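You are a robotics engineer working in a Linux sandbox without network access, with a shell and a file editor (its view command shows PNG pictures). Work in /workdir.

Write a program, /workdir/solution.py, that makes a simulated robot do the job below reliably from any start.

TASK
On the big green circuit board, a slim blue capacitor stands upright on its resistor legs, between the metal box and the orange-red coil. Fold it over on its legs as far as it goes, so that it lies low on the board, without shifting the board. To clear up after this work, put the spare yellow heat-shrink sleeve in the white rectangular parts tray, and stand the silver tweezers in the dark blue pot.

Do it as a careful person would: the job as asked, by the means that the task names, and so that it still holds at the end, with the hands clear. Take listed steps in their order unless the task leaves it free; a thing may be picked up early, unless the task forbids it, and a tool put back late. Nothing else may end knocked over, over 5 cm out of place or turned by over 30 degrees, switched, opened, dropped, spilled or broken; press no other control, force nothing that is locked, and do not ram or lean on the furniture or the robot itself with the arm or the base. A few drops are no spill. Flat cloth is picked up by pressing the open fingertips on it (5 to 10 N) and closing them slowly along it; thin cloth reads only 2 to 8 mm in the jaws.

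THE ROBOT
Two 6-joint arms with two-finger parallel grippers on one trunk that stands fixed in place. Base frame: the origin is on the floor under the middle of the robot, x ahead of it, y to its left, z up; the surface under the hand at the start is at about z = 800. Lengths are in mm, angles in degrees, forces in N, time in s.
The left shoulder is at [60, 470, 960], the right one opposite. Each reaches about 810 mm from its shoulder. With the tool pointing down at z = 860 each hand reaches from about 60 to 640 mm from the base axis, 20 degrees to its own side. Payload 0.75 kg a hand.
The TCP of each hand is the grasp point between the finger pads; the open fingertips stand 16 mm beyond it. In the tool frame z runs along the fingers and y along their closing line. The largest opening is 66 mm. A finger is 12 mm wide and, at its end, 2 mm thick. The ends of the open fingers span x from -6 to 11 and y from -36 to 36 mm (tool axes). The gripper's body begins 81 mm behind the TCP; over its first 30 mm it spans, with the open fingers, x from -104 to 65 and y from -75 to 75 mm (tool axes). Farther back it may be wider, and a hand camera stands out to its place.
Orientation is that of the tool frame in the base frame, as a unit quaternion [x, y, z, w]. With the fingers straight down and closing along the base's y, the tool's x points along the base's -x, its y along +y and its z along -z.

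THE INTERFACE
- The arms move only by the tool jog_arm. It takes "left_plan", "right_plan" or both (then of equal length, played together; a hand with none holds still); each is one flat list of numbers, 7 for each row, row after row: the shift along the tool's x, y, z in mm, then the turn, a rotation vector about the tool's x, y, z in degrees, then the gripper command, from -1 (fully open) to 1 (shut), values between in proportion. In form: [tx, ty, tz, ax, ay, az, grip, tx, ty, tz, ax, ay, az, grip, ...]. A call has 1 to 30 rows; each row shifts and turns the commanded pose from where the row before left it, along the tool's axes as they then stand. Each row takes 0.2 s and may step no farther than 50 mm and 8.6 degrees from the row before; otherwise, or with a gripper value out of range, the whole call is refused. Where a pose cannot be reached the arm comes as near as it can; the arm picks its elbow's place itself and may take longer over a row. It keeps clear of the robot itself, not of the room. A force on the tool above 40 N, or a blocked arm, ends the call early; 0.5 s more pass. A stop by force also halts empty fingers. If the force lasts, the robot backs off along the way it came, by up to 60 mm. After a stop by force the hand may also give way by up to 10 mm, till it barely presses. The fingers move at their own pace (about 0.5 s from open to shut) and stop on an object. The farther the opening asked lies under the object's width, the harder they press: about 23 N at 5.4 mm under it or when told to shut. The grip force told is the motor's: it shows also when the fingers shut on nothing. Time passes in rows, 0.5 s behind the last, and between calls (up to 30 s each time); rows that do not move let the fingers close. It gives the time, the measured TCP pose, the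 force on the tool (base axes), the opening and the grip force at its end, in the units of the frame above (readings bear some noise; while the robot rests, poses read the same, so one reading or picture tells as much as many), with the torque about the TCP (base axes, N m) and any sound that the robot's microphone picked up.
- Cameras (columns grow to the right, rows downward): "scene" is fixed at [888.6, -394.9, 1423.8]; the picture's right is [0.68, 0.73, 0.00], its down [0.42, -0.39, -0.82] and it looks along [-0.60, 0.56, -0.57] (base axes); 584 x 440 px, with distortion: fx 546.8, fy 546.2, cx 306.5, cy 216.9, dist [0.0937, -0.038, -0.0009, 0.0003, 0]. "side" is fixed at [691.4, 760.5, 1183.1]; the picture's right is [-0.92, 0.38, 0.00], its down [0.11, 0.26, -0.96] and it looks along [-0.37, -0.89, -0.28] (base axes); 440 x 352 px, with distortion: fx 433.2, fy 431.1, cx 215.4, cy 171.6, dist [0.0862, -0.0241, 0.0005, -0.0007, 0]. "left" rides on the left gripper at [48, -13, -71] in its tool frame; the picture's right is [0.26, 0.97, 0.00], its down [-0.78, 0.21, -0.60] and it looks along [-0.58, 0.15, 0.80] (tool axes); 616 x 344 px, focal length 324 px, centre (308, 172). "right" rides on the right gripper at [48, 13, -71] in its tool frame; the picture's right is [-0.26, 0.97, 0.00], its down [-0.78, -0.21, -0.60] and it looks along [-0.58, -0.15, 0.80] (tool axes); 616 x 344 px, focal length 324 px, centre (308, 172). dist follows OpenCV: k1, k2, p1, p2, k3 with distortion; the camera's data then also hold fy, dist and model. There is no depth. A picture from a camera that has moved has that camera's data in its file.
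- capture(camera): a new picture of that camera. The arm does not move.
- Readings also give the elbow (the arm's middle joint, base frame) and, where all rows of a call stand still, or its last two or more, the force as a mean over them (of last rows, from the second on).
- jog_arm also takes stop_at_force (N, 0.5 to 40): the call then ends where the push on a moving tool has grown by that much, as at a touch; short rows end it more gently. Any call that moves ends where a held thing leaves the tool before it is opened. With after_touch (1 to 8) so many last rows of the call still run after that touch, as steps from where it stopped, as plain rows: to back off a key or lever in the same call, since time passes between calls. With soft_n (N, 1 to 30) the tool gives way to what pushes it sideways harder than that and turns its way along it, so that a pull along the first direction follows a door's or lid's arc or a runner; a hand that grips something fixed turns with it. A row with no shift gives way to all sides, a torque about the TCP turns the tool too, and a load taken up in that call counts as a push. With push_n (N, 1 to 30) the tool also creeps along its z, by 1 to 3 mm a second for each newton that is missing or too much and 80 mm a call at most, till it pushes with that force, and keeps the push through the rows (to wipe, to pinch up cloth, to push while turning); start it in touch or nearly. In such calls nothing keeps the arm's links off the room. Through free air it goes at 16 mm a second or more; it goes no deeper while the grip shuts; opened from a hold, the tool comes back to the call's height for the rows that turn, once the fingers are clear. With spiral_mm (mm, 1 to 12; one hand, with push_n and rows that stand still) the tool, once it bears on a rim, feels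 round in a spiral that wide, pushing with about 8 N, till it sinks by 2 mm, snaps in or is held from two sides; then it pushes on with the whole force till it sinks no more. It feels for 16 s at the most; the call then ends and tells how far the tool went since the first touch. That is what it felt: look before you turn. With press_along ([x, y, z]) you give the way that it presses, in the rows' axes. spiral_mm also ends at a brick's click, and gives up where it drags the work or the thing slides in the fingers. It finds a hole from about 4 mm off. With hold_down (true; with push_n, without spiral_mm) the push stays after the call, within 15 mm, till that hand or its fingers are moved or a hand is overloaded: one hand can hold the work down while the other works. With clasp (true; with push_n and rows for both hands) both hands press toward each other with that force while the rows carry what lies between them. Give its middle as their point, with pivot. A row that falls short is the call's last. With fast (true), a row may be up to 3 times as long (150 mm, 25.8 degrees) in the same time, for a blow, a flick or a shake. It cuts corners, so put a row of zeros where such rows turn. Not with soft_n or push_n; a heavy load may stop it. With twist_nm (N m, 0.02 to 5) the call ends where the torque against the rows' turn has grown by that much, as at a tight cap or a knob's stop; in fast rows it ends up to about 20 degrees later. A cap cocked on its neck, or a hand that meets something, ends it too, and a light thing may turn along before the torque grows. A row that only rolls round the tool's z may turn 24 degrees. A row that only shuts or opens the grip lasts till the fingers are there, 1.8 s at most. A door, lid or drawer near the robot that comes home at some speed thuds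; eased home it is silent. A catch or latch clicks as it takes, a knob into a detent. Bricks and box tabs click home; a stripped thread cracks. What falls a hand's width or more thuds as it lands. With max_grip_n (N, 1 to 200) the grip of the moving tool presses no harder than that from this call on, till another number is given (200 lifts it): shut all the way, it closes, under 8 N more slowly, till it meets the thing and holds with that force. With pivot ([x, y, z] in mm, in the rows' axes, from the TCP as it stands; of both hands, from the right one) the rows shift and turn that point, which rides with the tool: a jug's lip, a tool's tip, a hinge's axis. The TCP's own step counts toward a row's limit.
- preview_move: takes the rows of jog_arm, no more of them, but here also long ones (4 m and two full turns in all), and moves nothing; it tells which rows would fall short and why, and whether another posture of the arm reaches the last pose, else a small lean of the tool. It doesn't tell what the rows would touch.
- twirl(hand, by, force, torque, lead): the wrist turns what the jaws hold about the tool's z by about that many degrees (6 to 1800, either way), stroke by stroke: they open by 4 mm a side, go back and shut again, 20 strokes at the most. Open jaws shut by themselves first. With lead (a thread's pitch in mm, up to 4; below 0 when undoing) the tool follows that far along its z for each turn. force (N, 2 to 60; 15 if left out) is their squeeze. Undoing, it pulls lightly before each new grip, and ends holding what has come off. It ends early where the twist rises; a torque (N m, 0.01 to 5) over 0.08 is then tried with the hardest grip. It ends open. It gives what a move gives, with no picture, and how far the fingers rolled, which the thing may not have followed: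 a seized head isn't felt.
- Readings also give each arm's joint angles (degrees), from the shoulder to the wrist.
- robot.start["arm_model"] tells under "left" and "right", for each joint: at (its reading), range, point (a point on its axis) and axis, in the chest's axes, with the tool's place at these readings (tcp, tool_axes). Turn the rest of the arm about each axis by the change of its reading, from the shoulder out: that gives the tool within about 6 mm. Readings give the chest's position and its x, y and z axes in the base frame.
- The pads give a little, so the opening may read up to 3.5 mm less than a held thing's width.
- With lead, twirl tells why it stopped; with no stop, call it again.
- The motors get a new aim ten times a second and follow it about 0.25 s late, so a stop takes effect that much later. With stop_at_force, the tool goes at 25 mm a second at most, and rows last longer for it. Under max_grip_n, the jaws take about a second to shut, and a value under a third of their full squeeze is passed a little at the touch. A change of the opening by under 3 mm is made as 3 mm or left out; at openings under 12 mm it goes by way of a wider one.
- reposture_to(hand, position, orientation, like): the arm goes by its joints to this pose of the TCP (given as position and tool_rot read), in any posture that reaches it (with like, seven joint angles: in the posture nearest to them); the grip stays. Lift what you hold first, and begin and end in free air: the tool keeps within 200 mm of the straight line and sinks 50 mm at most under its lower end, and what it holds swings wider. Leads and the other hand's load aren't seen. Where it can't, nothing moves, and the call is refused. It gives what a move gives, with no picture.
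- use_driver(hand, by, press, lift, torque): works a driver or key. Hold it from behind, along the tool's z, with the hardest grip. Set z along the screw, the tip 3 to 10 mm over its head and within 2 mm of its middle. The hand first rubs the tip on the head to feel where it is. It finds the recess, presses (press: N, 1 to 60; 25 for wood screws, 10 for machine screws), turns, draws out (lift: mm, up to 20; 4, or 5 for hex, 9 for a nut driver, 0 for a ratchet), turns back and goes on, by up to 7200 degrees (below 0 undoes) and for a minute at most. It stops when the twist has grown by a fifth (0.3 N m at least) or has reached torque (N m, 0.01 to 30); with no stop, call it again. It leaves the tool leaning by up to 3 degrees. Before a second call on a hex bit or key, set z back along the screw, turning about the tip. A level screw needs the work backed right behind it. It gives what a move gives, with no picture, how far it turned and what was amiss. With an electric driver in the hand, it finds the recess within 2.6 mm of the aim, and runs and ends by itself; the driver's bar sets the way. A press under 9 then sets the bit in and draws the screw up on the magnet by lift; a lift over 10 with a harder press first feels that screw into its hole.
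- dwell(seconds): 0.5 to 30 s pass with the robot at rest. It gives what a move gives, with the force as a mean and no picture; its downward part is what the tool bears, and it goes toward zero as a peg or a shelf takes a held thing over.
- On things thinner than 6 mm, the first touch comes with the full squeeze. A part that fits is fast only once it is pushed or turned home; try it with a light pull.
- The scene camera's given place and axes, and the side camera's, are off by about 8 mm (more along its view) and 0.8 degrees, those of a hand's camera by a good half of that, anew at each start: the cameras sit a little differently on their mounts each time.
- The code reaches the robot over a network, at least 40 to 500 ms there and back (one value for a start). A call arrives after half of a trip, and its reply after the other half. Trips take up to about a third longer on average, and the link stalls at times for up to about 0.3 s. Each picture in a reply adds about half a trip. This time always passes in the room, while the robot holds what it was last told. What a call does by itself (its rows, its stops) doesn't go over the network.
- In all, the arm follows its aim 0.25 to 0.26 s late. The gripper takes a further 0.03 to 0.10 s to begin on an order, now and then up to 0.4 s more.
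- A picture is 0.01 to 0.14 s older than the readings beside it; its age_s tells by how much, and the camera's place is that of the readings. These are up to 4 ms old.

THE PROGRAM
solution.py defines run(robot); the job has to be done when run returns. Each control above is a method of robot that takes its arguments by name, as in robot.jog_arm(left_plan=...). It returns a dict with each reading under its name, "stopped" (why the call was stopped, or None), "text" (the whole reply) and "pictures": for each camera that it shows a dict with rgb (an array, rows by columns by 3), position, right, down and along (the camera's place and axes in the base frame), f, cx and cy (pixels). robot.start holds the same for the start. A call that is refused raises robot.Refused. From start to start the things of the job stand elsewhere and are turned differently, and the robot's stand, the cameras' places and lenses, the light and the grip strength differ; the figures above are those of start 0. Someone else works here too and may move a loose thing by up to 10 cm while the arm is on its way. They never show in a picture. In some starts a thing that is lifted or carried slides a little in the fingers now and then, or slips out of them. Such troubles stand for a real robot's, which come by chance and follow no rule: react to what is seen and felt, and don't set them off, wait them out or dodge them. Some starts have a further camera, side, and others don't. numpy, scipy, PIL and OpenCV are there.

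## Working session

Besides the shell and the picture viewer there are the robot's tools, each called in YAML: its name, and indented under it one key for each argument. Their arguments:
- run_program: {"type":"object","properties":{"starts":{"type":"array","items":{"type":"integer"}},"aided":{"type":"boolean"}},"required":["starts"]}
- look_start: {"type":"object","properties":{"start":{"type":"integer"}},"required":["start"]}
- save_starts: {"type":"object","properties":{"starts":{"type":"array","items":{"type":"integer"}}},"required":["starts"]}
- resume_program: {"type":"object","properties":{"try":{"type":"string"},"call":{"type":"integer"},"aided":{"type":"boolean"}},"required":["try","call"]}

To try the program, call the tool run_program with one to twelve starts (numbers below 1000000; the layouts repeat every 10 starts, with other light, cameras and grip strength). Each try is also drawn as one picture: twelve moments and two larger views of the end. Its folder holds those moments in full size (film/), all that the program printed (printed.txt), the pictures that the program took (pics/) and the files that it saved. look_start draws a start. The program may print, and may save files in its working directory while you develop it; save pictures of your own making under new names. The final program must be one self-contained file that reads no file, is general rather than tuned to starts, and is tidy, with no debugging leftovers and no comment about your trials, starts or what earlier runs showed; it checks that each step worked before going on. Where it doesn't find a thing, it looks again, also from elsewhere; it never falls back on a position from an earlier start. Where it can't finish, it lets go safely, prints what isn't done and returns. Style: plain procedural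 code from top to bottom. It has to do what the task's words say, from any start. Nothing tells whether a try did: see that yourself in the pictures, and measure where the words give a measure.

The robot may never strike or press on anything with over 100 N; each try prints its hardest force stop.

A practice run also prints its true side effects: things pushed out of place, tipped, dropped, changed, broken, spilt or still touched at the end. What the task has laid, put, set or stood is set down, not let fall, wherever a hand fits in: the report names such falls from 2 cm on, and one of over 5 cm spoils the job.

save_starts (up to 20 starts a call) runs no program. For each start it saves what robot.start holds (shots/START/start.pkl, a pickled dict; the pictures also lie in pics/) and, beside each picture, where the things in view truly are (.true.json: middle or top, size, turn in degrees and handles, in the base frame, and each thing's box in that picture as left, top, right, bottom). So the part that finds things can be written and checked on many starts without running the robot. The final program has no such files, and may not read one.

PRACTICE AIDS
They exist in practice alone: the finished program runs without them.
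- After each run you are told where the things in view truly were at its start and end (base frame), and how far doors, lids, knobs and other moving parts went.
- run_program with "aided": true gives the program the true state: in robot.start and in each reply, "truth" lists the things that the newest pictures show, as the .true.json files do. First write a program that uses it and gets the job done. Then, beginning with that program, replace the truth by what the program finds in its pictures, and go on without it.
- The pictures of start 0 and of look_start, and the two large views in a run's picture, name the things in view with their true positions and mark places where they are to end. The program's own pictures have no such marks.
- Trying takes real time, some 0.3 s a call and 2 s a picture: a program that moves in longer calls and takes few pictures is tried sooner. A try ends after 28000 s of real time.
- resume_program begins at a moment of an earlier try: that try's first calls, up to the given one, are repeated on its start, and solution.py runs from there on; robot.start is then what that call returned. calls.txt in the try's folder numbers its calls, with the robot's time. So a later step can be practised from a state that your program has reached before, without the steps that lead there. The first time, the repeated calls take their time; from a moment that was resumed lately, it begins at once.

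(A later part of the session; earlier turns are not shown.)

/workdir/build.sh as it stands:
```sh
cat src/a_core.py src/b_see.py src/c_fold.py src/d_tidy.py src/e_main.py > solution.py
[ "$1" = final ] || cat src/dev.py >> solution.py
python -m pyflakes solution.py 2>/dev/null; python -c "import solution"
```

```bash
cd /workdir && cat src/d_tidy.py
```

```text
# ---------------------------------------------------------------- picking up and laying down

GRASP_OPENING, RELEASE_OPENING = 23.0, 14.0
# Grasps as: cost, how far along the thing from its middle, which way round, and the hand's lean toward its camera's
# view. Near the middle a thing stays in the fingers when it slides; a lean lets them reach into the pot's mouth.
SLEEVE_GRASPS = [(1.5 * abs(lean), 0, way, lean) for way in (1, -1) for lean in range(-36, 37, 12)]
ANY_TWEEZERS_GRASPS = [(cost + 2 * abs(offset + 8), offset, way, lean)
                       for cost, _, way, lean in SLEEVE_GRASPS for offset in (-8, 8, -25, 25, -42)]
STANDING_GRASPS = [(0, -11, 1, -30), (5, -15, 1, -24), (30, -24, 1, -15)]


def grasp_pose(arm, grasps, thing, obstacles):
    """The cost and pose of the best of these grasps across the thing's width, with the fingertips on the bench."""
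    poses = []
    for (cost, offset, way, lean), skew in product(grasps, (0, -10, 10)):
        place, ahead = level(thing.place + offset * thing.along) + BENCH_Z * UP, turn(skew * UP) @ thing.along * -way
        pose = make_pose(place, hand_axes(ahead, ahead, lean))
        poses.append((cost + 2 * abs(skew) + 3 * max(0.0, stretch(arm, pose) - EASY_STRETCH - 5), pose))
    return best_pose(arm, poses, GRASP_OPENING, obstacles)


def moved_with(pose, thing, goal):
    """The hand's pose after it has shifted and turned a lying thing to the goal, at the same height."""
    swing = turn(np.degrees(np.arctan2(np.cross(thing.along, goal.along)[2], thing.along @ goal.along)) * UP)
    place = level(goal.place) + swing @ (pose[:3, 3] - level(thing.place))
    return make_pose(place, swing @ pose[:3, :3])


def touch_down(arm, pose):
    """Lower the hand in small steps till it stays behind them, on what is under the pose."""
    behind = []
    for depth in range(-3, 12, 2):
        stopped = not move(arm, [shifted(pose, -depth * UP)], pace=5, rests=2, push=0 * UP)
        behind.append(hand_pose(arm)[2, 3] + depth)
        if stopped or behind[-1] - min(behind) > 2.2:
            break


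def is_holding(arm, kind):
    """Whether the thing is between the shut fingers. If not, it will be looked for under them."""
    if kind.thinnest < arm.opening < 14.0:
        return True
    arm.seen[kind.name] = level(hand_pose(arm)[:3, 3]) + BENCH_Z * UP
    return False


def let_go(arm):
    """Open the fingers just enough, lift them, and open them fully."""
    set_opening(arm, max(arm.opening + 8.0, RELEASE_OPENING))
    lift_off(arm)


def pick_up(arm, kind, thing, pose, pot, tray):
    """Take a thing off the bench by this grasp, corrected by a last look. The grasp as it was made, or None."""
    obstacles = pot_and_tray_points(pot, tray)
    over = make_pose(thing.place + kind.look_from * unit(level(pose[:3, 0])), pose[:3, :3])
    way_in = np.linspace(raised(arm, over, 45), raised(arm, pose, 45), 4)
    height = 45 if min(clearance(each, FULL_OPENING, obstacles) for each in way_in) > 15 else 100
    for stage in (CLEAR_HEIGHT, height):
        if not travel(arm, raised(arm, over, stage), rests=4) or follow(arm, pot, tray):
            return None
    seen = kind.find(look(arm), thing.place)
    seen.along *= np.sign(seen.along @ thing.along)
    if seen.score < 0.8 * kind.least or np.linalg.norm(seen.place - thing.place) > 20 or seen.along @ thing.along < 0.96:
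        return None
    pose = moved_with(pose, thing, seen)
    thing.place, thing.along = seen.place, seen.along
    set_opening(arm, GRASP_OPENING)
    if not travel(arm, shifted(pose, 12 * UP), height):
        return None
    settle(arm, shifted(pose, 12 * UP), 3.5)
    touch_down(arm, pose)
    if not set_opening(arm, kind.closed):
        set_opening(arm, kind.closed)
    grasp = hand_pose(arm)
    if is_holding(arm, kind):
        move(arm, [raised(arm, grasp, 30)], pace=10, rests=2)
    if is_holding(arm, kind):
        return grasp
    let_go(arm)
    return None


def lay_down(arm, kind, pose, *watched, height=CLEAR_HEIGHT):
    """Carry what is held at this height to the pose, and set it down there unless a watched thing has moved."""
    over = shifted(pose, 20 * UP)
    if travel(arm, over, height) and is_holding(arm, kind) and not follow(arm, *watched):
        settle(arm, over, 2.5)
        touch_down(arm, pose)
        arm.seen[kind.name] = pose[:3, 3]
        let_go(arm)


def put_back(arm, kind, grasp):
    """If the thing is still held, lay it down where it was picked up."""
    if arm.grip > 0 and is_holding(arm, kind):
        lay_down(arm, kind, grasp)


# ---------------------------------------------------------------- the sleeve

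def lay_in_tray(arm, grasp, sleeve, pot, tray):
    """Carry the sleeve to a free place in the tray, low unless the pot is in the way, and set it down there."""
    room = find_room(tray.view, tray)
    out = np.cross(unit(level(room.place - arm.shoulder)), UP)
    place = level(room.place) + (BENCH_Z + TRAY_FLOOR + 2) * UP
    poses = []
    for way, lean in product((1, -1), (0, 12, 24, 36)):
        turned = moved_with(grasp, sleeve, SimpleNamespace(place=place, along=way * room.along))
        poses.append((1.5 * lean, make_pose(place, turn(lean * out) @ turned[:3, :3])))
    pose = best_pose(arm, poses, RELEASE_OPENING, pot_points(pot))[1]
    if pose is None:
        raise Unfinished("the %s hand cannot reach into the tray" % arm.side)
    past_pot = np.linalg.norm(level(np.linspace(grasp[:3, 3], place, 12) - pot.place), axis=1).min() < 130
    lay_down(arm, SLEEVE, pose, tray, height=CLEAR_HEIGHT if past_pot else 30)


def put_sleeve_in_tray(arm):
    """True if the sleeve is seen to lie in the tray; otherwise make one try at putting it there."""
    tray, sleeve = watch(arm, TRAY), search(arm, SLEEVE)
    if in_box(sleeve.place, tray, -8):
        return True
    pot = watch(arm, POT)
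    pose = grasp_pose(arm, SLEEVE_GRASPS, sleeve, pot_and_tray_points(pot, tray))[1]
    if pose is None:
        raise Unfinished("the %s hand cannot get at the sleeve" % arm.side)
    grasp = pick_up(arm, SLEEVE, sleeve, pose, pot, tray)
    if grasp is not None:
        try:
            lay_in_tray(arm, grasp, sleeve, pot, tray)
        finally:
            put_back(arm, SLEEVE, grasp)
    return False


# ---------------------------------------------------------------- the tweezers

EASY, HARD = 45.0, 75.0                 # costs of taking the tweezers and standing them in the pot


def as_held(tweezers, grasp):
    """The tweezers' foot and the way they point, in the axes of the hand that grasps them."""
    foot = tweezers.place + POINTS_AHEAD * tweezers.along - grasp[:3, 3]
    return foot @ grasp[:3, :3] * [1, 0, 1], tweezers.along @ grasp[:3, :3]


def holding_upright(foot, pointing, place, ahead, slant):
    """The hand's pose that puts the foot of held tweezers at the place, their top slanting ahead.

    The hand rolls so that the curved points come straight under the shaft, or it would slide along the pot's rim.
    """
    axes = hand_axes(ahead, ahead, 90 - slant - np.degrees(np.arctan2(pointing[2], pointing[0])))
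    return make_pose(place - axes @ foot, axes @ turn(-np.degrees(POINTS_ASIDE / foot[0]) * UP))


def over_pot(held, pot, ahead):
    return holding_upright(*held, pot.place + 28 * UP, ahead, 8)


def standing_pose(arm, tweezers, grasp, pot):
    """The cost and pose in which held tweezers all but stand on the pot's floor, about to lean on its far rim."""
    held, poses = as_held(tweezers, grasp), []
    for slant, bearing in product((8, 12, 20), range(-80, 81, 20)):
        ahead = turn(bearing * UP) @ unit(level(pot.place - arm.shoulder))
        aside = POT_RADIUS - 11 - (POT_HEIGHT - POT_FLOOR) * np.tan(np.radians(slant))
        pose = holding_upright(*held, level(pot.place) + aside * ahead + (BENCH_Z + POT_FLOOR) * UP, ahead, slant)
        cramped = max(0.0, 215 - stretch(arm, over_pot(held, pot, ahead)))
        if cramped < 40:
            poses.append((4 * (slant - 8) + abs(bearing) / 2 + cramped / 2, pose))
    return best_pose(arm, poses, RELEASE_OPENING, pot_points(pot))


def standing_grasp(arm, tweezers, pot, obstacles):
    """The cost and pose of the grasp with which this arm best takes the tweezers and stands them in the pot."""
    grasps = [grasp_pose(arm, [grasp], tweezers, obstacles) for grasp in STANDING_GRASPS]
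    rated = [(cost + standing_pose(arm, tweezers, pose, pot)[0], pose) for cost, pose in grasps if cost < HARD]
    return min(rated, key=lambda pair: pair[0], default=(np.inf, None))


def handier_place(arm, tweezers, grasp, pot, obstacles):
    """The nearest place on bare bench to carry the tweezers to, from which a hand can easily stand them in the pot."""
    park(arm)
    view = fixed_view(arm.robot, "scene")
    bare = ndimage.median_filter(balanced(view).min(axis=2), 5) > 0.55
    for shift in sorted(grid(np.zeros(3), [120, 120], 40).reshape(-1, 3), key=np.linalg.norm):
        for angle in (0, 40, -40, 80, -80, 120, -120, 160, -160):
            goal = SimpleNamespace(place=tweezers.place + shift, along=turn(angle * UP) @ tweezers.along,
                                   length=TWEEZERS_LENGTH, width=10.0)
            under = goal.place + grid(np.zeros(3), [75, 20], 2.5) @ np.array([goal.along, np.cross(UP, goal.along), UP])
            if (np.multiply(*sample(view, bare, under)).mean() > 0.95 and not in_box(obstacles, goal, 25).any()
                    and best_pose(arm, [(0, moved_with(grasp, tweezers, goal))], GRASP_OPENING, obstacles)[0] < 25
                    and any(standing_grasp(each, goal, pot, obstacles)[0] < EASY for each in (arm, arm.other))):
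                return goal
    return None


def lay_tweezers_handier(arm, tweezers, pot, tray):
    """Take the tweezers in any way, and lay them down where they can be taken so as to stand them in the pot."""
    obstacles = pot_and_tray_points(pot, tray)
    pose = grasp_pose(arm, ANY_TWEEZERS_GRASPS, tweezers, obstacles)[1]
    goal = None if pose is None else handier_place(arm, tweezers, pose, pot, obstacles)
    if goal is None:
        raise Unfinished("the %s hand cannot get the tweezers to the pot" % arm.side)
    grasp = pick_up(arm, TWEEZERS, tweezers, pose, pot, tray)
    if grasp is not None:
        try:
            lay_down(arm, TWEEZERS, moved_with(grasp, tweezers, goal), pot, tray)
        finally:
            put_back(arm, TWEEZERS, grasp)


def stand_in_pot(arm, grasp, tweezers, pot):
    """Turn the held tweezers points down over the pot, lower them to its floor and let go."""
    held = as_held(tweezers, grasp)
    for _ in range(3):
        pose = standing_pose(arm, tweezers, grasp, pot)[1]
        if pose is None:
            raise Unfinished("the %s hand cannot reach into the pot" % arm.side)
        ahead = unit(level(pose[:3, 2]))
        over = over_pot(held, pot, ahead)
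        before = raised(arm, make_pose(over[:3, 3], hand_axes(ahead, ahead, 30)), 0)
        way_in = [holding_upright(*held, pot.place - 20 * UP, ahead, 9), shifted(pose, 12 * UP - 5 * ahead)]
        arrived = (move(arm, [raised(arm, hand_pose(arm), 150), before], pace=30, rests=0)
                   and any(move(arm, [over], pace=30, rests=3) for _ in range(3)))
        if not is_holding(arm, TWEEZERS):
            return
        if not arrived or follow(arm, pot):
            continue
        settle(arm, over, 4.0)
        if is_holding(arm, TWEEZERS) and move(arm, way_in, pace=12, rests=3) and is_holding(arm, TWEEZERS):
            move(arm, [pose], pace=4, rests=2)
            set_opening(arm, RELEASE_OPENING)
            move(arm, [shifted(pose, 10 * UP - 20 * pose[:3, 2]), shifted(over, -25 * over[:3, 2])], pace=12, rests=0)
            set_opening(arm, FULL_OPENING)
        else:
            move(arm, [over], pace=12, rests=0)
        move(arm, [before], pace=30, rests=0)
        if not is_holding(arm, TWEEZERS):
            return


def tweezers_stand_in_pot(arm):
    """Look into the pot, from up to three sides."""
    pot = search(arm, POT)
    return shows_tweezers_in(pot.view, pot) or any(
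        shows_tweezers_in(view, find_pot(view, pot.place))
        for bearing in (50, -50) for view in look_around(arm, pot.place, [(290, bearing)]))


def stand_tweezers_in_pot(arm):
    """Make one try at standing the tweezers in the pot. True if they are then seen to stand there."""
    tray, pot, tweezers = watch(arm, TRAY), watch(arm, POT), search(arm, TWEEZERS)
    obstacles = pot_and_tray_points(pot, tray)
    (cost, pose), (others_cost, _) = (standing_grasp(each, tweezers, pot, obstacles) for each in (arm, arm.other))
    if min(cost, others_cost) > HARD:
        lay_tweezers_handier(arm, tweezers, pot, tray)
        return False
    if cost > others_cost + 10:
        raise Unfinished("the %s hand is badly placed for the tweezers and the pot" % arm.side)
    grasp = pick_up(arm, TWEEZERS, tweezers, pose, pot, tray)
    if grasp is None:
        return False
    try:
        stand_in_pot(arm, grasp, tweezers, pot)
    finally:
        put_back(arm, TWEEZERS, grasp)
    lift_off(arm)
    return tweezers_stand_in_pot(arm)
```

```bash
cd /workdir && cat src/b_see.py src/e_main.py
```

```text
# ---------------------------------------------------------------- colours and shapes

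def ramp(values, low, high):
    return np.clip((values - low) / (high - low), 0.0, 1.0)


def balanced(view):
    """The picture scaled so that the light bench top is white, of brightness 1."""
    palest = view.rgb.min(axis=2)
    low, high = np.percentile(palest, [85, 95])
    return np.float32(view.rgb / np.maximum(view.rgb[(palest >= low) & (palest <= high)].mean(axis=0), 1))


def colour_map(view, name):
    """How much each pixel has the named colour, from 0 to 1; "wire" is what is thin and bright."""
    if name == "wire":
        light = np.log(np.float32(view.rgb[..., 0]) + 30)
        return ramp(ndimage.gaussian_filter(light, 0.7) - ndimage.median_filter(light, 9), 0.0, 0.4)
    rgb = 200 * balanced(view) if name in ("slate", "yellow") else np.float32(view.rgb)
    total = rgb.sum(axis=2)
    r, g, b = np.moveaxis(rgb, 2, 0) / (total + 20)
    if name == "green":
        return ramp(g - r, 0.12, 0.22) * ramp(g - b, 0.0, 0.06)
    if name == "red":
        return ramp(r - g, 0.13, 0.28)
    if name == "navy":
        return ramp(b - g, 0.04, 0.16) * ramp(g - r, 0.16, 0.08)
    if name == "slate":
        return ramp(b - r, 0.04, 0.1) * ramp(b - r, 0.45, 0.35) * ramp(b - g, 0.0, 0.04) * ramp(total, 420, 340)
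    return ramp(g - b - np.abs(r - g), 0.03, 0.16)


def sample(view, image, points):
    """The image's values where the points lie in the view, and which of them can be seen there."""
    pixels = np.float32(project(view, points)).reshape(len(points), -1, 2).clip(-10, 2000)
    shown = cv2.remap(np.uint8(~view.hidden), pixels, None, cv2.INTER_NEAREST).reshape(points.shape[:-1]) > 0
    values = cv2.remap(np.float32(image), pixels, None, cv2.INTER_LINEAR, borderMode=cv2.BORDER_REPLICATE)
    return values.reshape(shown.shape + image.shape[2:]), shown


def vote(views, name, points):
    """How well the views that show each point agree that it has the named colour."""
    values, shown = zip(*(sample(view, colour_map(view, name), points) for view in views))
    return np.sum(np.multiply(values, shown), axis=0) / (np.sum(shown, axis=0) + 0.5)


def grid(centre, reach, step):
    """Points all round the centre, as far as `reach` along each axis; a level sheet if two are given."""
    lines = [np.arange(-far, far + 1e-6, step) for far in reach] + [0.0] * (3 - len(reach))
    return centre + np.stack(np.meshgrid(*lines, indexing="ij"), axis=-1).squeeze()


def search_sheet(near, height):
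    """Points at this height to search on, and their spacing: finely round a place, else all over the bench."""
    if near is None:
        return grid([420, 0, BENCH_Z + height], [300, 620], 2.0), 2.0
    return grid(level(near) + (BENCH_Z + height) * UP, [170, 170], 1.0), 1.0


def blobs(mask):
    """The connected parts of a mask, the largest first."""
    labels, count = ndimage.label(mask, np.ones((3, 3)))
    sizes = np.bincount(labels.ravel())
    return [labels == label for label in sorted(range(1, count + 1), key=lambda label: -sizes[label])[:25]]


def box_round(points):
    """Middle, direction, length and width of the smallest level box round the points."""
    middle, sides, angle = cv2.minAreaRect(points[:, :2].astype(np.float32))
    along = turn((angle + 90 * (sides[1] > sides[0])) * UP)[:, 0]
    return SimpleNamespace(place=np.append(middle, points[:, 2].mean()), along=along,
                           length=max(sides), width=min(sides))


def in_box(points, box, margin=0.0):
    return ((np.abs((points - box.place) @ box.along) < box.length / 2 + margin)
            & (np.abs((points - box.place) @ np.cross(UP, box.along)) < box.width / 2 + margin))


def best_match(wanted, unwanted, points, step, shape, angles):
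    """Place, direction and score of the best fit of a shape to two images laid on the points.

    The shape gives two masks over its own axes: where the first image counts for it, and the second against.
    """
    spots = grid(np.zeros(3), [84, 84], step)

    def fit(angle):
        inside, outside = shape(*np.moveaxis(spots @ turn(angle * UP), 2, 0)[:2])
        scores = (cv2.filter2D(np.float32(wanted), -1, np.float32(inside / inside.sum()))
                  - cv2.filter2D(np.float32(unwanted), -1, np.float32(outside / outside.sum())))
        return SimpleNamespace(place=points.reshape(-1, 3)[scores.argmax()], along=turn(angle * UP)[:, 0],
                               score=scores.max(), angle=angle)

    best = max(map(fit, angles), key=lambda match: match.score)
    finer = best.angle + np.linspace(-0.5, 0.5, 7) * (angles[1] - angles[0])
    return max(map(fit, finer), key=lambda match: match.score)


# ---------------------------------------------------------------- finding the things

BODY_HEIGHT = 22.0                      # of the middle of the capacitor's body over the board
LEAD_ASIDE = 2.5                        # of its free lead from the body's middle, toward the metal box
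FULL_FOLD = 68.0
SLEEVE_LENGTH, SLEEVE_RADIUS = 32.0, 3.5
TRAY_LENGTH, TRAY_WIDTH, TRAY_HEIGHT, TRAY_FLOOR = 110.0, 84.0, 14.0, 3.0
POT_RADIUS, POT_HEIGHT, POT_FLOOR = 40.0, 80.0, 4.0
TWEEZERS_LENGTH = 121.0
POINTS_AHEAD, POINTS_ASIDE = 58.0, 5.5  # of their curved points from their middle, along them and to the right


def find_board(views):
    """The box round the largest green patch on the bench, or None."""
    points = grid([550, 0, BENCH_Z + BOARD_HEIGHT], [450, 700], 2.0)
    green = ndimage.binary_opening(vote(views, "green", points) > 0.3, iterations=2)
    patches = blobs(ndimage.binary_closing(green, iterations=8))
    if patches and patches[0].sum() * 2.0 ** 2 > 3000:
        return box_round(points[patches[0]])
    return None


def find_capacitor(views, board):
    """The middle of the navy body that stands above the board beside something red, or None."""
    reach = board.length / 2 + 20
    points = grid(board.place + BODY_HEIGHT * UP, [reach, reach, 6], 1.5)
    navy, red = (ndimage.gaussian_filter(vote(views, name, points), 1.0).mean(axis=2) for name in ("navy", "red"))
    points = points.mean(axis=2)
    score = navy * ndimage.maximum_filter(red, 17) * in_box(points, board)
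    return points.reshape(-1, 3)[score.argmax()] if score.max() > 0.03 else None


def centre_capacitor(views, rough):
    """The middle of the upright body, from close views."""
    points = grid(rough, [12, 12, 20], 0.5)
    score = ndimage.gaussian_filter(vote(views, "navy", points) ** 2, [3, 3, 9], mode="constant")
    return points.reshape(-1, 3)[score.argmax()]


def on_arc(foot, ahead, angle, radius):
    """The point so far up the capacitor when it is folded by this angle."""
    return foot + radius * (np.cos(np.radians(angle)) * UP + np.sin(np.radians(angle)) * ahead)


def line_up(view, earlier, place):
    """Correct a view's pose so that the board round the place lies as in the nearest earlier view.

    Returns how far the board seemed shifted, or None if the pictures do not match.
    """
    nearest = min(earlier, key=lambda other: np.linalg.norm(other.pose[:3, 3] - view.pose[:3, 3]))
    patch = sample(nearest, nearest.rgb, grid(place, [25, 25], 0.25))[0]
    fit = cv2.matchTemplate(sample(view, view.rgb, grid(place, [45, 45], 0.25))[0], patch, cv2.TM_CCOEFF_NORMED)
    if fit.max() < 0.45:
        return None
    shift = grid(np.zeros(3), [20, 20], 0.25).reshape(-1, 3)[fit.argmax()]
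    view.pose = shifted(view.pose, -shift)
    return shift


def fold_angle(views, foot, ahead):
    """By how much the capacitor is folded, or None: roughly by its body, then finely by its free lead."""
    angles, side = np.arange(-10, 85, 0.5), np.cross(UP, ahead)
    ups = np.array([on_arc(0.0, ahead, angle, 1.0) for angle in angles])[:, None, None]
    body = foot + (BODY_HEIGHT + np.arange(-4, 5)[:, None]) * ups + np.arange(-2, 2.1, 0.5)[:, None, None] * side
    navy = ndimage.gaussian_filter((vote(views, "navy", body) ** 2).mean(axis=(1, 2)), 8)
    radii = np.arange(32, 50)[:, None]
    lead = foot + radii * ups + (np.arange(-1, 5.1, 0.25)[:, None, None] + 0.07 * (radii - 41)) * side
    wire = vote(views, "wire", lead).mean(axis=2).max(axis=1) * (navy > 0.6 * navy.max())
    return angles[wire.argmax()] if navy.max() > 0.06 and wire.max() > 0.35 else None


def sleeve_shape(u, v):
    outside = np.maximum(np.abs(u) - SLEEVE_LENGTH / 2, np.abs(v) - SLEEVE_RADIUS)
    return ramp(outside, 2.0, 0.0), ramp(np.abs(outside - 6.0), 4.0, 3.0)


def find_sleeve(view, near=None):
    points, step = search_sheet(near, SLEEVE_RADIUS)
    yellow, shown = sample(view, colour_map(view, "yellow"), points)
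    green = sample(view, colour_map(view, "green"), points)[0]
    return best_match(yellow * shown, yellow + green, points, step, sleeve_shape, np.arange(0, 180, 6))


def tray_shape(u, v):
    corner = 9.0
    u, v = np.abs(u) - TRAY_LENGTH / 2 + corner, np.abs(v) - TRAY_WIDTH / 2 + corner
    off_rim = np.abs(np.hypot(u.clip(0), v.clip(0)) + np.maximum(u, v).clip(None, 0) - corner + 1.7)
    return ramp(off_rim, 2.0, 0.5), ramp(np.abs(off_rim - 4.5), 2.0, 1.0)


def find_tray(view, near=None):
    """The best match of a pale, narrow rim."""
    points, step = search_sheet(near, TRAY_HEIGHT)
    light, shown = sample(view, np.log(balanced(view).min(axis=2) + 0.05), points)
    ridge = np.tanh((light - ndimage.gaussian_filter(light, 4 / step)) / 0.05) / 2
    ridge *= shown & (ndimage.minimum_filter(light, int(12 / step) | 1) > np.log(0.3))
    tray = best_match(ridge, ridge, points, step, tray_shape, np.arange(0, 180, 4))
    tray.length, tray.width = TRAY_LENGTH, TRAY_WIDTH
    return tray


def pot_shape(u, v):
    """The ring outside is open toward the camera, where the pot's wall shows."""
    radius = np.hypot(u, v)
    return radius < POT_RADIUS, (radius > POT_RADIUS) & (radius < POT_RADIUS + 10) & (u > -15)


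def find_pot(view, near=None):
    """The best match of a slate-blue disc, centred on the inner edge of its rim, which is lighter than the hollow."""
    points, step = search_sheet(near, POT_HEIGHT)
    slate, shown = sample(view, colour_map(view, "slate"), points)
    slate = np.where(shown, slate, 0.4)
    x, y, _ = points.mean(axis=(0, 1)) - view.pose[:3, 3]
    pot = best_match(slate, slate, points, step, pot_shape, np.degrees(np.arctan2(y, x)) + np.arange(-60, 61, 30))
    middles, light = grid(pot.place, [12, 12], 0.5).reshape(-1, 1, 3), np.log(view.rgb.sum(axis=2) + 30.0)
    hollow, rim = (sample(view, light, middles + (POT_RADIUS - inset) * RING)[0] for inset in (5.5, 2.5))
    pot.place = middles[np.tanh((rim - hollow) / 0.15).mean(axis=1).argmax(), 0]
    return pot


def line_shape(u, v):
    line = ramp(np.maximum(np.abs(u) - 11, np.abs(v)), 1.5, 0.5)
    return line, line


def shows_tweezers_in(view, pot):
    """Whether a thin straight thing shows in the pot's mouth, against its plain inner wall."""
    points = grid(pot.place, [45, 45], 1.0)
    floor = on_plane(view, project(view, points), BENCH_Z + POT_FLOOR)
    wall = ((np.linalg.norm(points - pot.place, axis=2) < POT_RADIUS - 8)
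            & (np.linalg.norm(level(floor - pot.place), axis=2) > POT_RADIUS + 4))
    light = ndimage.gaussian_filter(sample(view, np.log(view.rgb[..., 2] + 20.0), points)[0], 0.7)
    marked = np.abs(light - ndimage.median_filter(light, 15)).clip(0, 0.3) * wall
    return best_match(marked, 0 * marked, points, 1.0, line_shape, np.arange(0, 180, 8)).score > 0.1


def tweezers_shape(u, v):
    """The points lie toward +u; the ground beyond the two ends weighs most."""
    half = TWEEZERS_LENGTH / 2
    half_width = np.interp(u, [-half, -30, 12, 35, half], [3.8, 3.9, 5.0, 3.5, 0.5])
    outside = np.maximum(np.abs(v) - half_width, np.abs(u) - half)
    ends = ramp(np.abs(np.abs(u) - half - 12), 7.0, 6.0) * ramp(np.abs(v), 5.0, 4.0)
    return ramp(outside, 2.0, 1.0), ramp(np.abs(outside - 6.5), 4.0, 3.0) + 10 * ends


def bluntness(view, place, along):
    """How abruptly the tweezers end on this side of their middle."""
    points = place + grid([TWEEZERS_LENGTH / 2, 0, 0], [10, 3], 0.5) @ np.array([along, np.cross(UP, along), UP])
    profile = np.median(np.log(sample(view, view.rgb, points)[0] + 20), axis=1)
    return np.linalg.norm(profile[6:] - profile[:-6], axis=1).max()


def find_tweezers(view, near=None):
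    """The best match of a slim grey thing that stands out from light, plain ground."""
    points, step = search_sheet(near, 2.0)
    rgb, shown = sample(view, balanced(view), points)
    ground = cv2.medianBlur(np.uint8(np.clip(160 * rgb, 0, 255)), int(36 / step) | 1) / 160
    contrast = np.mean(np.log((rgb + 0.1) / (ground + 0.1)) ** 2, axis=2)
    marked = np.tanh(ndimage.gaussian_filter(contrast, 1.0 / step) / 0.12 ** 2)
    shown &= ground.max(axis=2) > 0.55
    tray = find_tray(view, near)
    if tray.score > 0.3:
        shown &= ~in_box(on_plane(view, project(view, points), BENCH_Z + TRAY_HEIGHT / 2), tray, 6)
    grey = ramp(rgb.min(axis=2), 0.2, 0.4) * ramp(rgb.min(axis=2) / (rgb.max(axis=2) + 0.01), 0.4, 0.6)
    images = np.where(shown, marked * grey, 0.2), np.where(shown, marked, 0.2)
    match = best_match(*images, points, step, tweezers_shape, np.arange(0, 360, 4))
    if bluntness(view, match.place, match.along) > bluntness(view, match.place, -match.along):
        return best_match(*images, points, step, tweezers_shape, match.angle + np.array([178, 182]))
    return match


def room_shape(u, v):
    """The sleeve with a finger on each side of it."""
    footprint = ramp(np.hypot(u / 25, v / 16), 1.0, 0.6)
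    return footprint, footprint


def find_room(view, tray):
    """The place and direction on the tray's floor where the least is in the sleeve's way."""
    points = grid(level(tray.place) + (BENCH_Z + TRAY_FLOOR + 2) * UP, [70, 70], 1.0)
    light, shown = sample(view, np.log(balanced(view).mean(axis=2) + 0.05), points)
    parts = ramp(np.abs(ndimage.gaussian_filter(light, 0.7) - ndimage.gaussian_filter(light, 2.5)), 0.02, 0.05)
    taken = np.where(shown & in_box(points, tray, -5), parts * in_box(points, tray, -13), 1.0)
    return best_match(0 * taken, taken, points, 1.0, room_shape, np.arange(0, 180, 15))


# ---------------------------------------------------------------- the job

def clear_away(arm):
    """Lift and open both hands and park them, as far as that can be done."""
    for each, action in product((arm, arm.other), (lift_off, park)):
        try:
            action(each)
        except (Unfinished, arm.robot.Refused) as error:
            print("The %s arm could not be cleared away: %s" % (each.side, error))


def keep_trying(job, step, arm, tries):
    """Repeat a step till it sees its work done, changing hands where one cannot go on."""
    reason = "it was not seen to be done"
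    for _ in range(tries):
        try:
            if step is not fold_capacitor:
                park(arm.other)
                if not arm.calibrated:
                    survey(arm, locate_board(arm))
            if step(arm):
                print("Done:", job)
                return
            lift_off(arm)
        except (Unfinished, arm.robot.Refused) as error:
            reason, arm = error, arm.other
            clear_away(arm)
    print("Not done: %s (%s)" % (job, reason))


def run(robot):
    left, right = make_arm(robot, "left"), make_arm(robot, "right")
    left.other, right.other = right, left
    left.seen = right.seen = {}
    keep_trying("fold the capacitor over", fold_capacitor, left, 5)
    keep_trying("put the sleeve in the tray", put_sleeve_in_tray, left, 9)
    keep_trying("stand the tweezers in the pot", stand_tweezers_in_pot, left, 12)
    clear_away(left)
```

```bash
cd /workdir && cat src/c_fold.py && cat src/dev.py
```

```text
# ---------------------------------------------------------------- looking for things

SLEEVE = SimpleNamespace(name="sleeve", find=find_sleeve, least=0.55, look_from=20.0, closed=3.5, thinnest=4.8)
TWEEZERS = SimpleNamespace(name="tweezers", find=find_tweezers, least=0.6, look_from=46.0, closed=0.0, thinnest=0.7)
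TRAY = SimpleNamespace(name="tray", find=find_tray, least=0.45)
POT = SimpleNamespace(name="pot", find=find_pot, least=0.75)
CLOSE_STATIONS = [(175, -20), (170, 30), (180, 70)]


def nearer_arm(arm, place):
    return min((arm, arm.other), key=lambda each: np.linalg.norm(each.shoulder - place))


def locate_board(arm):
    """The board as the fixed cameras show it, or else as the hand's camera does from here and there."""
    views = fixed_views(arm.robot)
    for y in (0, 200, -200, 400, -400):
        board = find_board(views)
        if board is not None:
            return board
        park(arm.other)
        views = look_around(arm, np.array([560, y, BENCH_Z]), [(380, 0)]) or views
    raise Unfinished("the board cannot be found")


def survey(arm, board):
    """Views of the board from several sides, other ones each time, on which the arm is then calibrated."""
    park(arm.other)
    distance, aside = np.linalg.norm(level(board.place - arm.shoulder)) / 2, (0, 12, -12)[arm.surveys % 3]
    arm.surveys += 1
    stations = [(share * distance, bearing + aside) for share, bearing in ((1.2, 0), (1, -33), (0.88, 0), (1, 35))]
    views = [arm.first_view] + look_around(arm, board.place, stations)
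    calibrate(arm, views)
    return views


def study_capacitor(arm, board):
    """Find the upright capacitor from afar and then from close by; it folds across the board's length."""
    views = survey(arm, board)
    board = find_board(views) or board
    rough = find_capacitor(views, board)
    close = [] if rough is None else look_around(arm, rough, CLOSE_STATIONS, 70)
    if len(close) > 1:
        calibrate(arm, views + close)
        body, board = centre_capacitor(close, rough), find_board(views + close) or board
        foot, ahead = body - BODY_HEIGHT * UP, np.cross(board.along, UP) * np.sign(board.along @ (body - board.place))
        angle = fold_angle(close, foot, ahead)
        if angle is not None and abs(angle) < 8:
            return SimpleNamespace(foot=foot, ahead=ahead, aim=rough, views=close)
    raise Unfinished("the upright capacitor cannot be found")


def places_to_look(arm, kind):
    """Where a thing was seen last, where the fixed cameras suggest it, and then the bench piece by piece."""
    if kind.name in arm.seen:
        yield arm.seen[kind.name]
    park(arm)
    for match in sorted(map(kind.find, fixed_views(arm.robot)), key=lambda match: -match.score):
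        yield match.place
    for x, y in product((370, 520), (0, 150, 300, -150, 450)):
        yield np.array([x, y * np.sign(arm.shoulder[1]), BENCH_Z])


def search(arm, kind):
    """Find a thing in the middle of a close view of this hand's camera."""
    for guess in places_to_look(arm, kind):
        place = guess
        for bearing in (0, 10, 50, -50):
            for view in look_around(arm, place, [(290, bearing)]):
                match = kind.find(view, place)
                match.view = view
                if match.score > kind.least and np.linalg.norm(level(match.place - place)) < 35:
                    arm.seen[kind.name] = match.place
                    return match
                place = match.place if match.score > 0.7 * kind.least else None
            if place is None or np.linalg.norm(level(place - guess)) > 180:
                break
    raise Unfinished("the %s cannot be found" % kind.name)


def watch(arm, kind):
    """Find a thing from close by, and note where the scene camera shows it."""
    thing = search(arm, kind)
    thing.kind, thing.from_afar = kind, kind.find(fixed_view(arm.robot, "scene"), thing.place)
    return thing


def follow(arm, *things):
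    """True if the scene camera shows that a watched thing has been moved; its place is then moved by as much."""
    view = fixed_view(arm.robot, "scene")
    for thing in things:
        before, now = thing.from_afar, thing.kind.find(view, thing.place)
        if min(before.score, now.score) > thing.kind.least and np.linalg.norm(now.place - before.place) > 8:
            thing.place, thing.from_afar = thing.place + now.place - before.place, now
            arm.seen[thing.kind.name] = thing.place
            return True
    return False


def pot_points(pot):
    """Points on the pot's wall, for the hand to keep clear of."""
    return np.vstack([pot.place + POT_RADIUS * RING - depth * UP for depth in range(0, 80, 10)])


def pot_and_tray_points(pot, tray):
    """The same, with points on the tray's rim."""
    half_sides = np.array([tray.along / (TRAY_LENGTH / 2), np.cross(UP, tray.along) / (TRAY_WIDTH / 2)])
    return np.vstack([pot_points(pot), tray.place + RING / np.abs(RING @ half_sides.T).max(axis=1, keepdims=True)])


def best_pose(arm, poses, opening, obstacles):
    """Of poses listed with their costs, the one that the hand reaches best and with room round it, or None."""
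    rated = []
    for cost, pose in poses:
        room = clearance(pose, opening, obstacles)
        joints = joints_for(arm, pose) if room > 1 else None
        if joints is not None:
            strain = (max(0, WELL_BENT - joints[2], joints[2] - 135) + max(0, 20 - abs(joints[4]))
                      + abs(joints[3]) / 8 + abs(joints[5]) / 40)
            rated.append((cost + strain + 3 * max(0, 10 - room), pose))
    return min(rated, key=lambda pair: pair[0], default=(np.inf, None))


# ---------------------------------------------------------------- folding the capacitor

HOLDING_FORCE, FOLDING_FORCE = 16.0, 13.0


def leaning_pose(place, toward, lean, drift=0.0, roll=0.0):
    """The fingertips at the place, swung by `lean` toward a direction and drifting to its left."""
    side = np.cross(UP, toward)
    along = unit(np.sin(np.radians(lean)) * toward + drift * side - np.cos(np.radians(lean)) * UP)
    across = unit(side - along * (side @ along))
    return make_pose(place, np.column_stack([np.cross(across, along), across, along]) @ turn(roll * UP))


def holding_pose(arm):
    """The pose of shut fingers on a bare patch of the board, as near the capacitor as the other hand lets them."""
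    park(arm.other)
    views = survey(arm, locate_board(arm))
    board, obstacles = find_board(views), pot_points(search(arm, POT))
    if board is None:
        raise Unfinished("the %s hand does not see the board" % arm.side)
    points = grid(board.place, [160, 160], 1.5)
    room = 1.5 * ndimage.distance_transform_edt(vote(views, "green", points) > 0.4)
    off_middle = (points - board.place) @ board.along * np.sign(board.along @ (arm.shoulder - board.place))
    costs = np.abs(off_middle - 75) / 3 + 5 * (12 - room).clip(0)
    chosen = (costs == ndimage.minimum_filter(costs, 9)) & (room > 7) & (off_middle > 68)
    poses = []
    for cost, spot in zip(costs[chosen], points[chosen]):
        for lean, swing, roll in product(range(14, 47, 2), range(-40, 41, 10), (-30, 0, 30)):
            pose = leaning_pose(spot, turn(swing * UP) @ unit(level(spot - arm.shoulder)), lean, roll=roll)
            if EASY_STRETCH - 8 < stretch(arm, pose) < EASY_STRETCH + 16:
                poses.append((cost + abs(swing) / 4 + abs(roll) / 15, pose))
    pose = best_pose(arm, poses, 0.0, obstacles)[1]
    if pose is None:
        raise Unfinished("the %s hand has no room to hold the board" % arm.side)
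    return pose


def rest_on_board(arm, pose):
    """Set the shut fingers down lightly, by lowering upper arm and forearm together. True if they are there."""
    joints, lowering = joints_for(arm, pose), np.array([0, 1.0, 0.6, 0, 0, 0])
    if not travel(arm, forward(arm, joints + arm.offsets - 3.5 * lowering)[0]):
        return False
    set_opening(arm, 0.0)
    move_joints(arm, [joints - 1.8 * lowering], pace=8, rests=3)
    view = look(arm)
    green, shown = sample(view, colour_map(view, "green"), grid(pose[:3, 3], [25, 25], 1.0))
    if np.sum(green * shown) < 0.2 * shown.sum():
        raise Unfinished("the board is no longer where it was")
    move_joints(arm, [joints - 0.7 * lowering], pace=8, rests=2)
    move_joints(arm, [joints], pace=4, push=-1.0 * UP)
    return distance_to(arm, pose) < 14


def on_lead(arm, capacitor, angle, radius):
    """The pose of the shut hand on the capacitor's free lead, when that is folded by this angle.

    The fingers' flat faces the arm at first. The hand leans away from the metal box, and leans ahead
    more as the fold goes on, so that shoulder and elbow each keep moving one way.
    """
    foot, ahead, side = capacitor.foot, capacitor.ahead, np.cross(UP, capacitor.ahead)
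    bearing = unit(level(foot - arm.shoulder)) @ side
    drift = np.sign(bearing) * np.interp(abs(bearing), [0.45, 0.51], [0.14, 0.2])
    last = leaning_pose(on_arc(foot, ahead, FULL_FOLD, 36), ahead, 38, drift)
    wanted_stretch = np.clip(stretch(arm, last), 576, 591) + 3.0 * (1 - angle / FULL_FOLD)
    place = on_arc(foot, ahead, angle, radius) + on_arc(LEAD_ASIDE * side, ahead, angle - 90, 2.0)
    roll = 90 - np.interp(angle, [0, 55], [35 * bearing, 0])
    leans = np.arange(50.0, 9.0, -2.0)
    stretches = [stretch(arm, leaning_pose(place, ahead, lean, drift, roll)) for lean in leans]
    return leaning_pose(place, ahead, np.interp(wanted_stretch, stretches, leans), drift, roll)


def look_at_capacitor(arm, capacitor, stations):
    """New close views of the capacitor, lined up with the first ones, and how far the board seems shifted."""
    views = look_around(arm, capacitor.aim, stations, 70)
    shifts = [line_up(view, capacitor.views, capacitor.foot + 3 * UP - 12 * capacitor.ahead) for view in views]
    views = [view for view, shift in zip(views, shifts) if shift is not None]
    if not views:
        raise Unfinished("the board is no longer where it was")
    return views, np.mean([shift for shift in shifts if shift is not None], axis=0)


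def reach_behind(arm, capacitor):
    """Bring the shut fingers behind the lead. True if they are there."""
    poses = [on_lead(arm, capacitor, capacitor.angle - back, radius)
             for back, radius in ((24, 76), (20, 59), (16, 50), (10, 45))]
    if not travel(arm, raised(arm, poses[0], 100), 100, rests=0):
        return False
    set_opening(arm, 0.0)
    if not (move(arm, poses[:2], pace=12, rests=2) and move(arm, poses[2:3], pace=5, rests=2)
            and move(arm, poses[3:], pace=4, rests=3)):
        return False
    settle(arm, poses[3], 7.0)
    return distance_to(arm, poses[3]) < 11


def fold_over(arm, capacitor):
    """Follow the lead through the rest of its fold in one go, and press it down at the end."""
    out = unit(level(capacitor.foot - arm.shoulder))
    angles = np.arange(FULL_FOLD, capacitor.angle - 6, -6.0)[::-1]
    poses = [on_lead(arm, capacitor, angle, np.interp(angle, [0, FULL_FOLD], [44, 42])) for angle in angles]
    pushes = [on_arc(0.0, out, angle + 105, np.interp(angle - capacitor.angle, [0, 15], [0, 3.5])) for angle in angles]
    move(arm, poses + poses[-1:], pace=11, rests=2, push=pushes + [on_arc(0.0, out, 175, FOLDING_FORCE)])


def lift_off(arm):
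    """Take any push off the fingers, lift them, and open them."""
    if hand_pose(arm)[2, 3] < BENCH_Z + 70:
        move(arm, [hand_pose(arm), raised(arm, hand_pose(arm), 75)], pace=12, rests=0)
    if arm.grip > -1.0:
        set_opening(arm, FULL_OPENING)


def fold_capacitor(arm):
    """Fold the capacitor with one hand while the other holds the board down, till it is seen to lie low."""
    board = locate_board(arm)
    pusher = nearer_arm(arm, board.place)
    holder = pusher.other
    first = study_capacitor(pusher, board)
    hold = holding_pose(holder)
    angle = 0.0
    for _ in range(4):
        park(pusher)
        pushed = False
        if rest_on_board(holder, hold):
            shift = look_at_capacitor(pusher, first, CLOSE_STATIONS[:1])[1]
            now = SimpleNamespace(foot=first.foot + shift, ahead=first.ahead, angle=angle)
            pushed = reach_behind(pusher, now) and any(press(holder, -HOLDING_FORCE * UP) for _ in range(3))
            if pushed:
                fold_over(pusher, now)
        lift_off(pusher)
        lift_off(holder)
        park(holder)
        before, angle = angle, fold_angle(look_at_capacitor(pusher, first, CLOSE_STATIONS)[0], first.foot, first.ahead)
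        if angle is None:
            raise Unfinished("the capacitor no longer shows in the pictures")
        if angle > FULL_FOLD - 2.6 or (pushed and min(before, angle) > FULL_FOLD - 7 and angle < before + 1):
            return True
    raise Unfinished("the capacitor is folded by only %.0f degrees" % angle)

# ---- development helpers
import pickle, time
np.set_printoptions(precision=1,suppress=True,linewidth=200)
LOG=[];NOTES=[]
def say(*a):
    NOTES.append((len(LOG),)+a); print(len(LOG),*a)
def newest(name):
    for n,kw,r in LOG[::-1]:
        if n!='jog_arm':
            t=[t for t in r.get('truth',[]) if name in t['name'] and 'centre' in t]
            if t: return t[0]
def spy(name,after):
    f=globals()[name]
    def g(*a,**k):
        r=f(*a,**k)
        try: after(r,*a,**k)
        except Exception as e: print('spy',name,repr(e))
        return r
    globals()[name]=g
def err(arm,pose): return hand_pose(arm)[:3,3]-pose[:3,3]
def cap():
    c=newest('upright blue'); return c and (c['now'],c['pivot'][:2])
spy('rest_on_board',lambda r,a,p:r or say('rest',r,err(a,p)))
spy('reach_behind',lambda r,a,c:r or say('behind',r,err(a,on_lead(a,c,c.angle-10,45))))
(lambda *a:0)('fold_over',lambda r,a,c:say('end',err(a,on_lead(a,c,68,42))))
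spy('fold_angle',lambda r,*a:len(LOG)>30 and say('angle',r,cap()))
spy('search',lambda r,a,k:NOTES.append((len(LOG),a.side[0],k.name,r.place[:2],r.score)))
def tilt():
    t=newest('curved'); return t and t['centre']
spy('shows_tweezers_in',lambda r,*a:say('in pot',r,tilt()))
SEEN=[]
def record(kind):
    f=kind.find
    def g(view,near=None):
        m=f(view,near)
        if view.arm is not None: SEEN.append((kind.name,len(LOG)-1,view.arm.side,view.pose.copy(),near,m.place,m.along,m.score))
        return m
    kind.find=g
for kind in (SLEEVE,TWEEZERS,TRAY,POT): record(kind)
spy('pick_up',lambda r,a,k,t,p,*o:say('picked',r is not None,a.opening,None if r is None else ('z %.1f'%r[2,3],(r[:3,3]-t.place)[:2],round(np.degrees(np.arccos(-r[2,2]))))))
spy('follow',lambda r,a,*p:r and say('moved',[x.place for x in p]))
(lambda *a:0)('watch',lambda r,a,k:r.from_afar.score<k.least and say('hidden',k.name,round(r.from_afar.score,2)))
(lambda *a:0)('touch_down',lambda r,a,p:say('down',round(err(a,p)[2],1),np.array(LOG[-1][2][a.side+'_contact_force'])))
spy('handier_place',lambda r,*a:say('handier',r))
_init=Unfinished.__init__
def _say_init(self,*a): say('unfinished',*a); _init(self,*a)
Unfinished.__init__=_say_init
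_mj=move_joints
def move_joints(arm,waypoints,*a,**k):
    pts=[arm.joints]+list(waypoints)
    for p,q in zip(pts,pts[1:]):
        z=[forward(arm,j+arm.offsets)[0][2,3] for j in np.linspace(p,q,9)]
        if min(z)<min(z[0],z[-1])-28: say('sink',arm.side,round(z[0]),round(min(z)),round(z[-1]))
    return _mj(arm,waypoints,*a,**k)
spy('play',lambda r,a,*x,**k:r or say('STOP',a.side,(LOG[-1][2]['stopped'] or '')[:70] or [l[:110] for l in LOG[-1][2]['text'].split('\n') if 'reach' in l]))
_sip=stand_in_pot
def stand_in_pot(arm,grasp,tweezers,pot):
    keep=lambda o:{k:v for k,v in vars(o).items() if k not in ('robot','other','view','kind','first_view')}
    pickle.dump((len(LOG)-1,keep(arm),keep(arm.other),grasp,keep(tweezers),keep(pot)),open('state.pkl','wb'))
    return _sip(arm,grasp,tweezers,pot)
def show(arm,tag):
    T=arm.robot.capture(camera='scene')['truth']+arm.robot.capture(camera=arm.side)['truth']
    t=[t for t in T if 'curved' in t['name']];p=[t for t in T if 'tool pot' in t['name']];ahead=unit(level(hand_pose(arm)[:3,2]))
    if t and p:
        d=np.array(t[0]['centre'])-p[0]['centre']
        say(tag,'radial %.0f lateral %.0f'%(d@ahead,d@np.cross(UP,ahead)),'z',t[0]['centre'][2],'tilt',t[0]['tilt'],t[0]['foot_top_z'],'hand',round(np.degrees(np.arccos(-hand_pose(arm)[2,2]))),arm.joints[2:].round())
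_so=set_opening
def set_opening(arm,opening,*a,**k):
    inpot=hand_pose(arm)[2,3]>850 and 5<opening<40 and arm.grip>0.9 and 'truth' in arm.robot.start
    if inpot: show(arm,'before')
    r=_so(arm,opening,*a,**k)
    if inpot: show(arm,'opened')
    return r
job=run
def run(robot):
    for name in ('jog_arm','capture'):
        def mk(name,f):
            def g(**kw):
                r=f(**kw); LOG.append((name,kw,r)); return r
            return g
        setattr(robot,name,mk(name,getattr(robot,name)))
    LOG.append(('start',{},robot.start))
    try: job(robot)
    finally: pickle.dump((LOG,NOTES),open('log.pkl','wb'));pickle.dump(SEEN,open('seen.pkl','wb'))
```

```bash
cd /workdir && sh build.sh && cat mkexp.py src/exp2.py && ls runs | tail -20
```

```text
import sys,pickle,base64,zlib,os
run=sys.argv[1]
raw=open(run+'/state.pkl','rb').read();print('call',pickle.loads(raw)[0])
os.system('sh build.sh')
open('solution.py','a').write('\nSTATE=%r\n'%base64.b64encode(zlib.compress(raw))+open('src/exp2.py').read()+'\n'+' '.join(sys.argv[2:])+'\n')
import base64,zlib
def show(robot,tag,ahead=None):
    T=robot.capture(camera='scene')['truth']+robot.capture(camera=ARM.side)['truth']
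    t=[t for t in T if 'curved' in t['name']];p=[t for t in T if 'pot' in t['name']]
    if t and p:
        d=np.array(t[0]['centre'])-p[0]['centre']
        print(tag,'radial %.0f lateral %.0f'%(d@ahead,d@np.cross(UP,ahead)),'z',t[0]['centre'][2],'tilt',t[0]['tilt'],'yaw',t[0]['yaw'],t[0]['foot_top_z'],p[0]['centre'][:2],'op',ARM.opening)
_so=set_opening
def set_opening(arm,opening,*a,**k):
    global AHEAD
    inpot=hand_pose(arm)[2,3]>860 and 5<opening<40 and arm.grip>0.9
    if inpot:
        AHEAD=unit(level(np.cross(hand_pose(arm)[:3,1],UP)));show(arm.robot,'before',AHEAD)
    r=_so(arm,opening,*a,**k)
    if inpot: show(arm.robot,'opened',AHEAD)
    return r
def job(robot):
    global ARM
    _,a,b,grasp,tw,pot=pickle.loads(zlib.decompress(base64.b64decode(STATE)))
    a,b,tw,pot=(SimpleNamespace(**o) for o in (a,b,tw,pot))
    a.robot=b.robot=robot;a.other,b.other=b,a;pot.kind=POT;ARM=a
    _sip(a,grasp,tw,pot)
    show(robot,'away',AHEAD)
    robot.dwell(seconds=30)
    show(robot,'later',AHEAD)
SLANT,MARGIN,STEPS=20,14,(22,)
def standing_pose(arm, tweezers, grasp, pot):
    ahead = unit(level(pot.place - arm.shoulder))
    aside = POT_RADIUS - MARGIN - (POT_HEIGHT - POT_FLOOR) * np.tan(np.radians(SLANT))
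    return 0,holding_upright(*as_held(tweezers, grasp), level(pot.place) + aside * ahead + (BENCH_Z + POT_FLOOR) * UP, ahead, SLANT)
_so1=_so
def _so(arm,opening,*a,**k):
    if opening==22:
        for o in STEPS: r=_so1(arm,o,*a,**k)
        return r
    return _so1(arm,opening,*a,**k)
ROLL=0
def holding_upright(foot, pointing, place, ahead, slant):
    axes = hand_axes(ahead, ahead, 90 - slant - np.degrees(np.arctan2(pointing[2], pointing[0])))
    return make_pose(place - axes @ foot, axes @ turn(-ROLL * UP))
035_start15
036_start10
036_start12
036_start13
036_start19
036_start21
037_start12
037_start15
037_start17
037_start19
038_start15
039_start15
040_start15
041_start15
042_start15
043_start11
043_start13
043_start14
043_start16
043_start18
```

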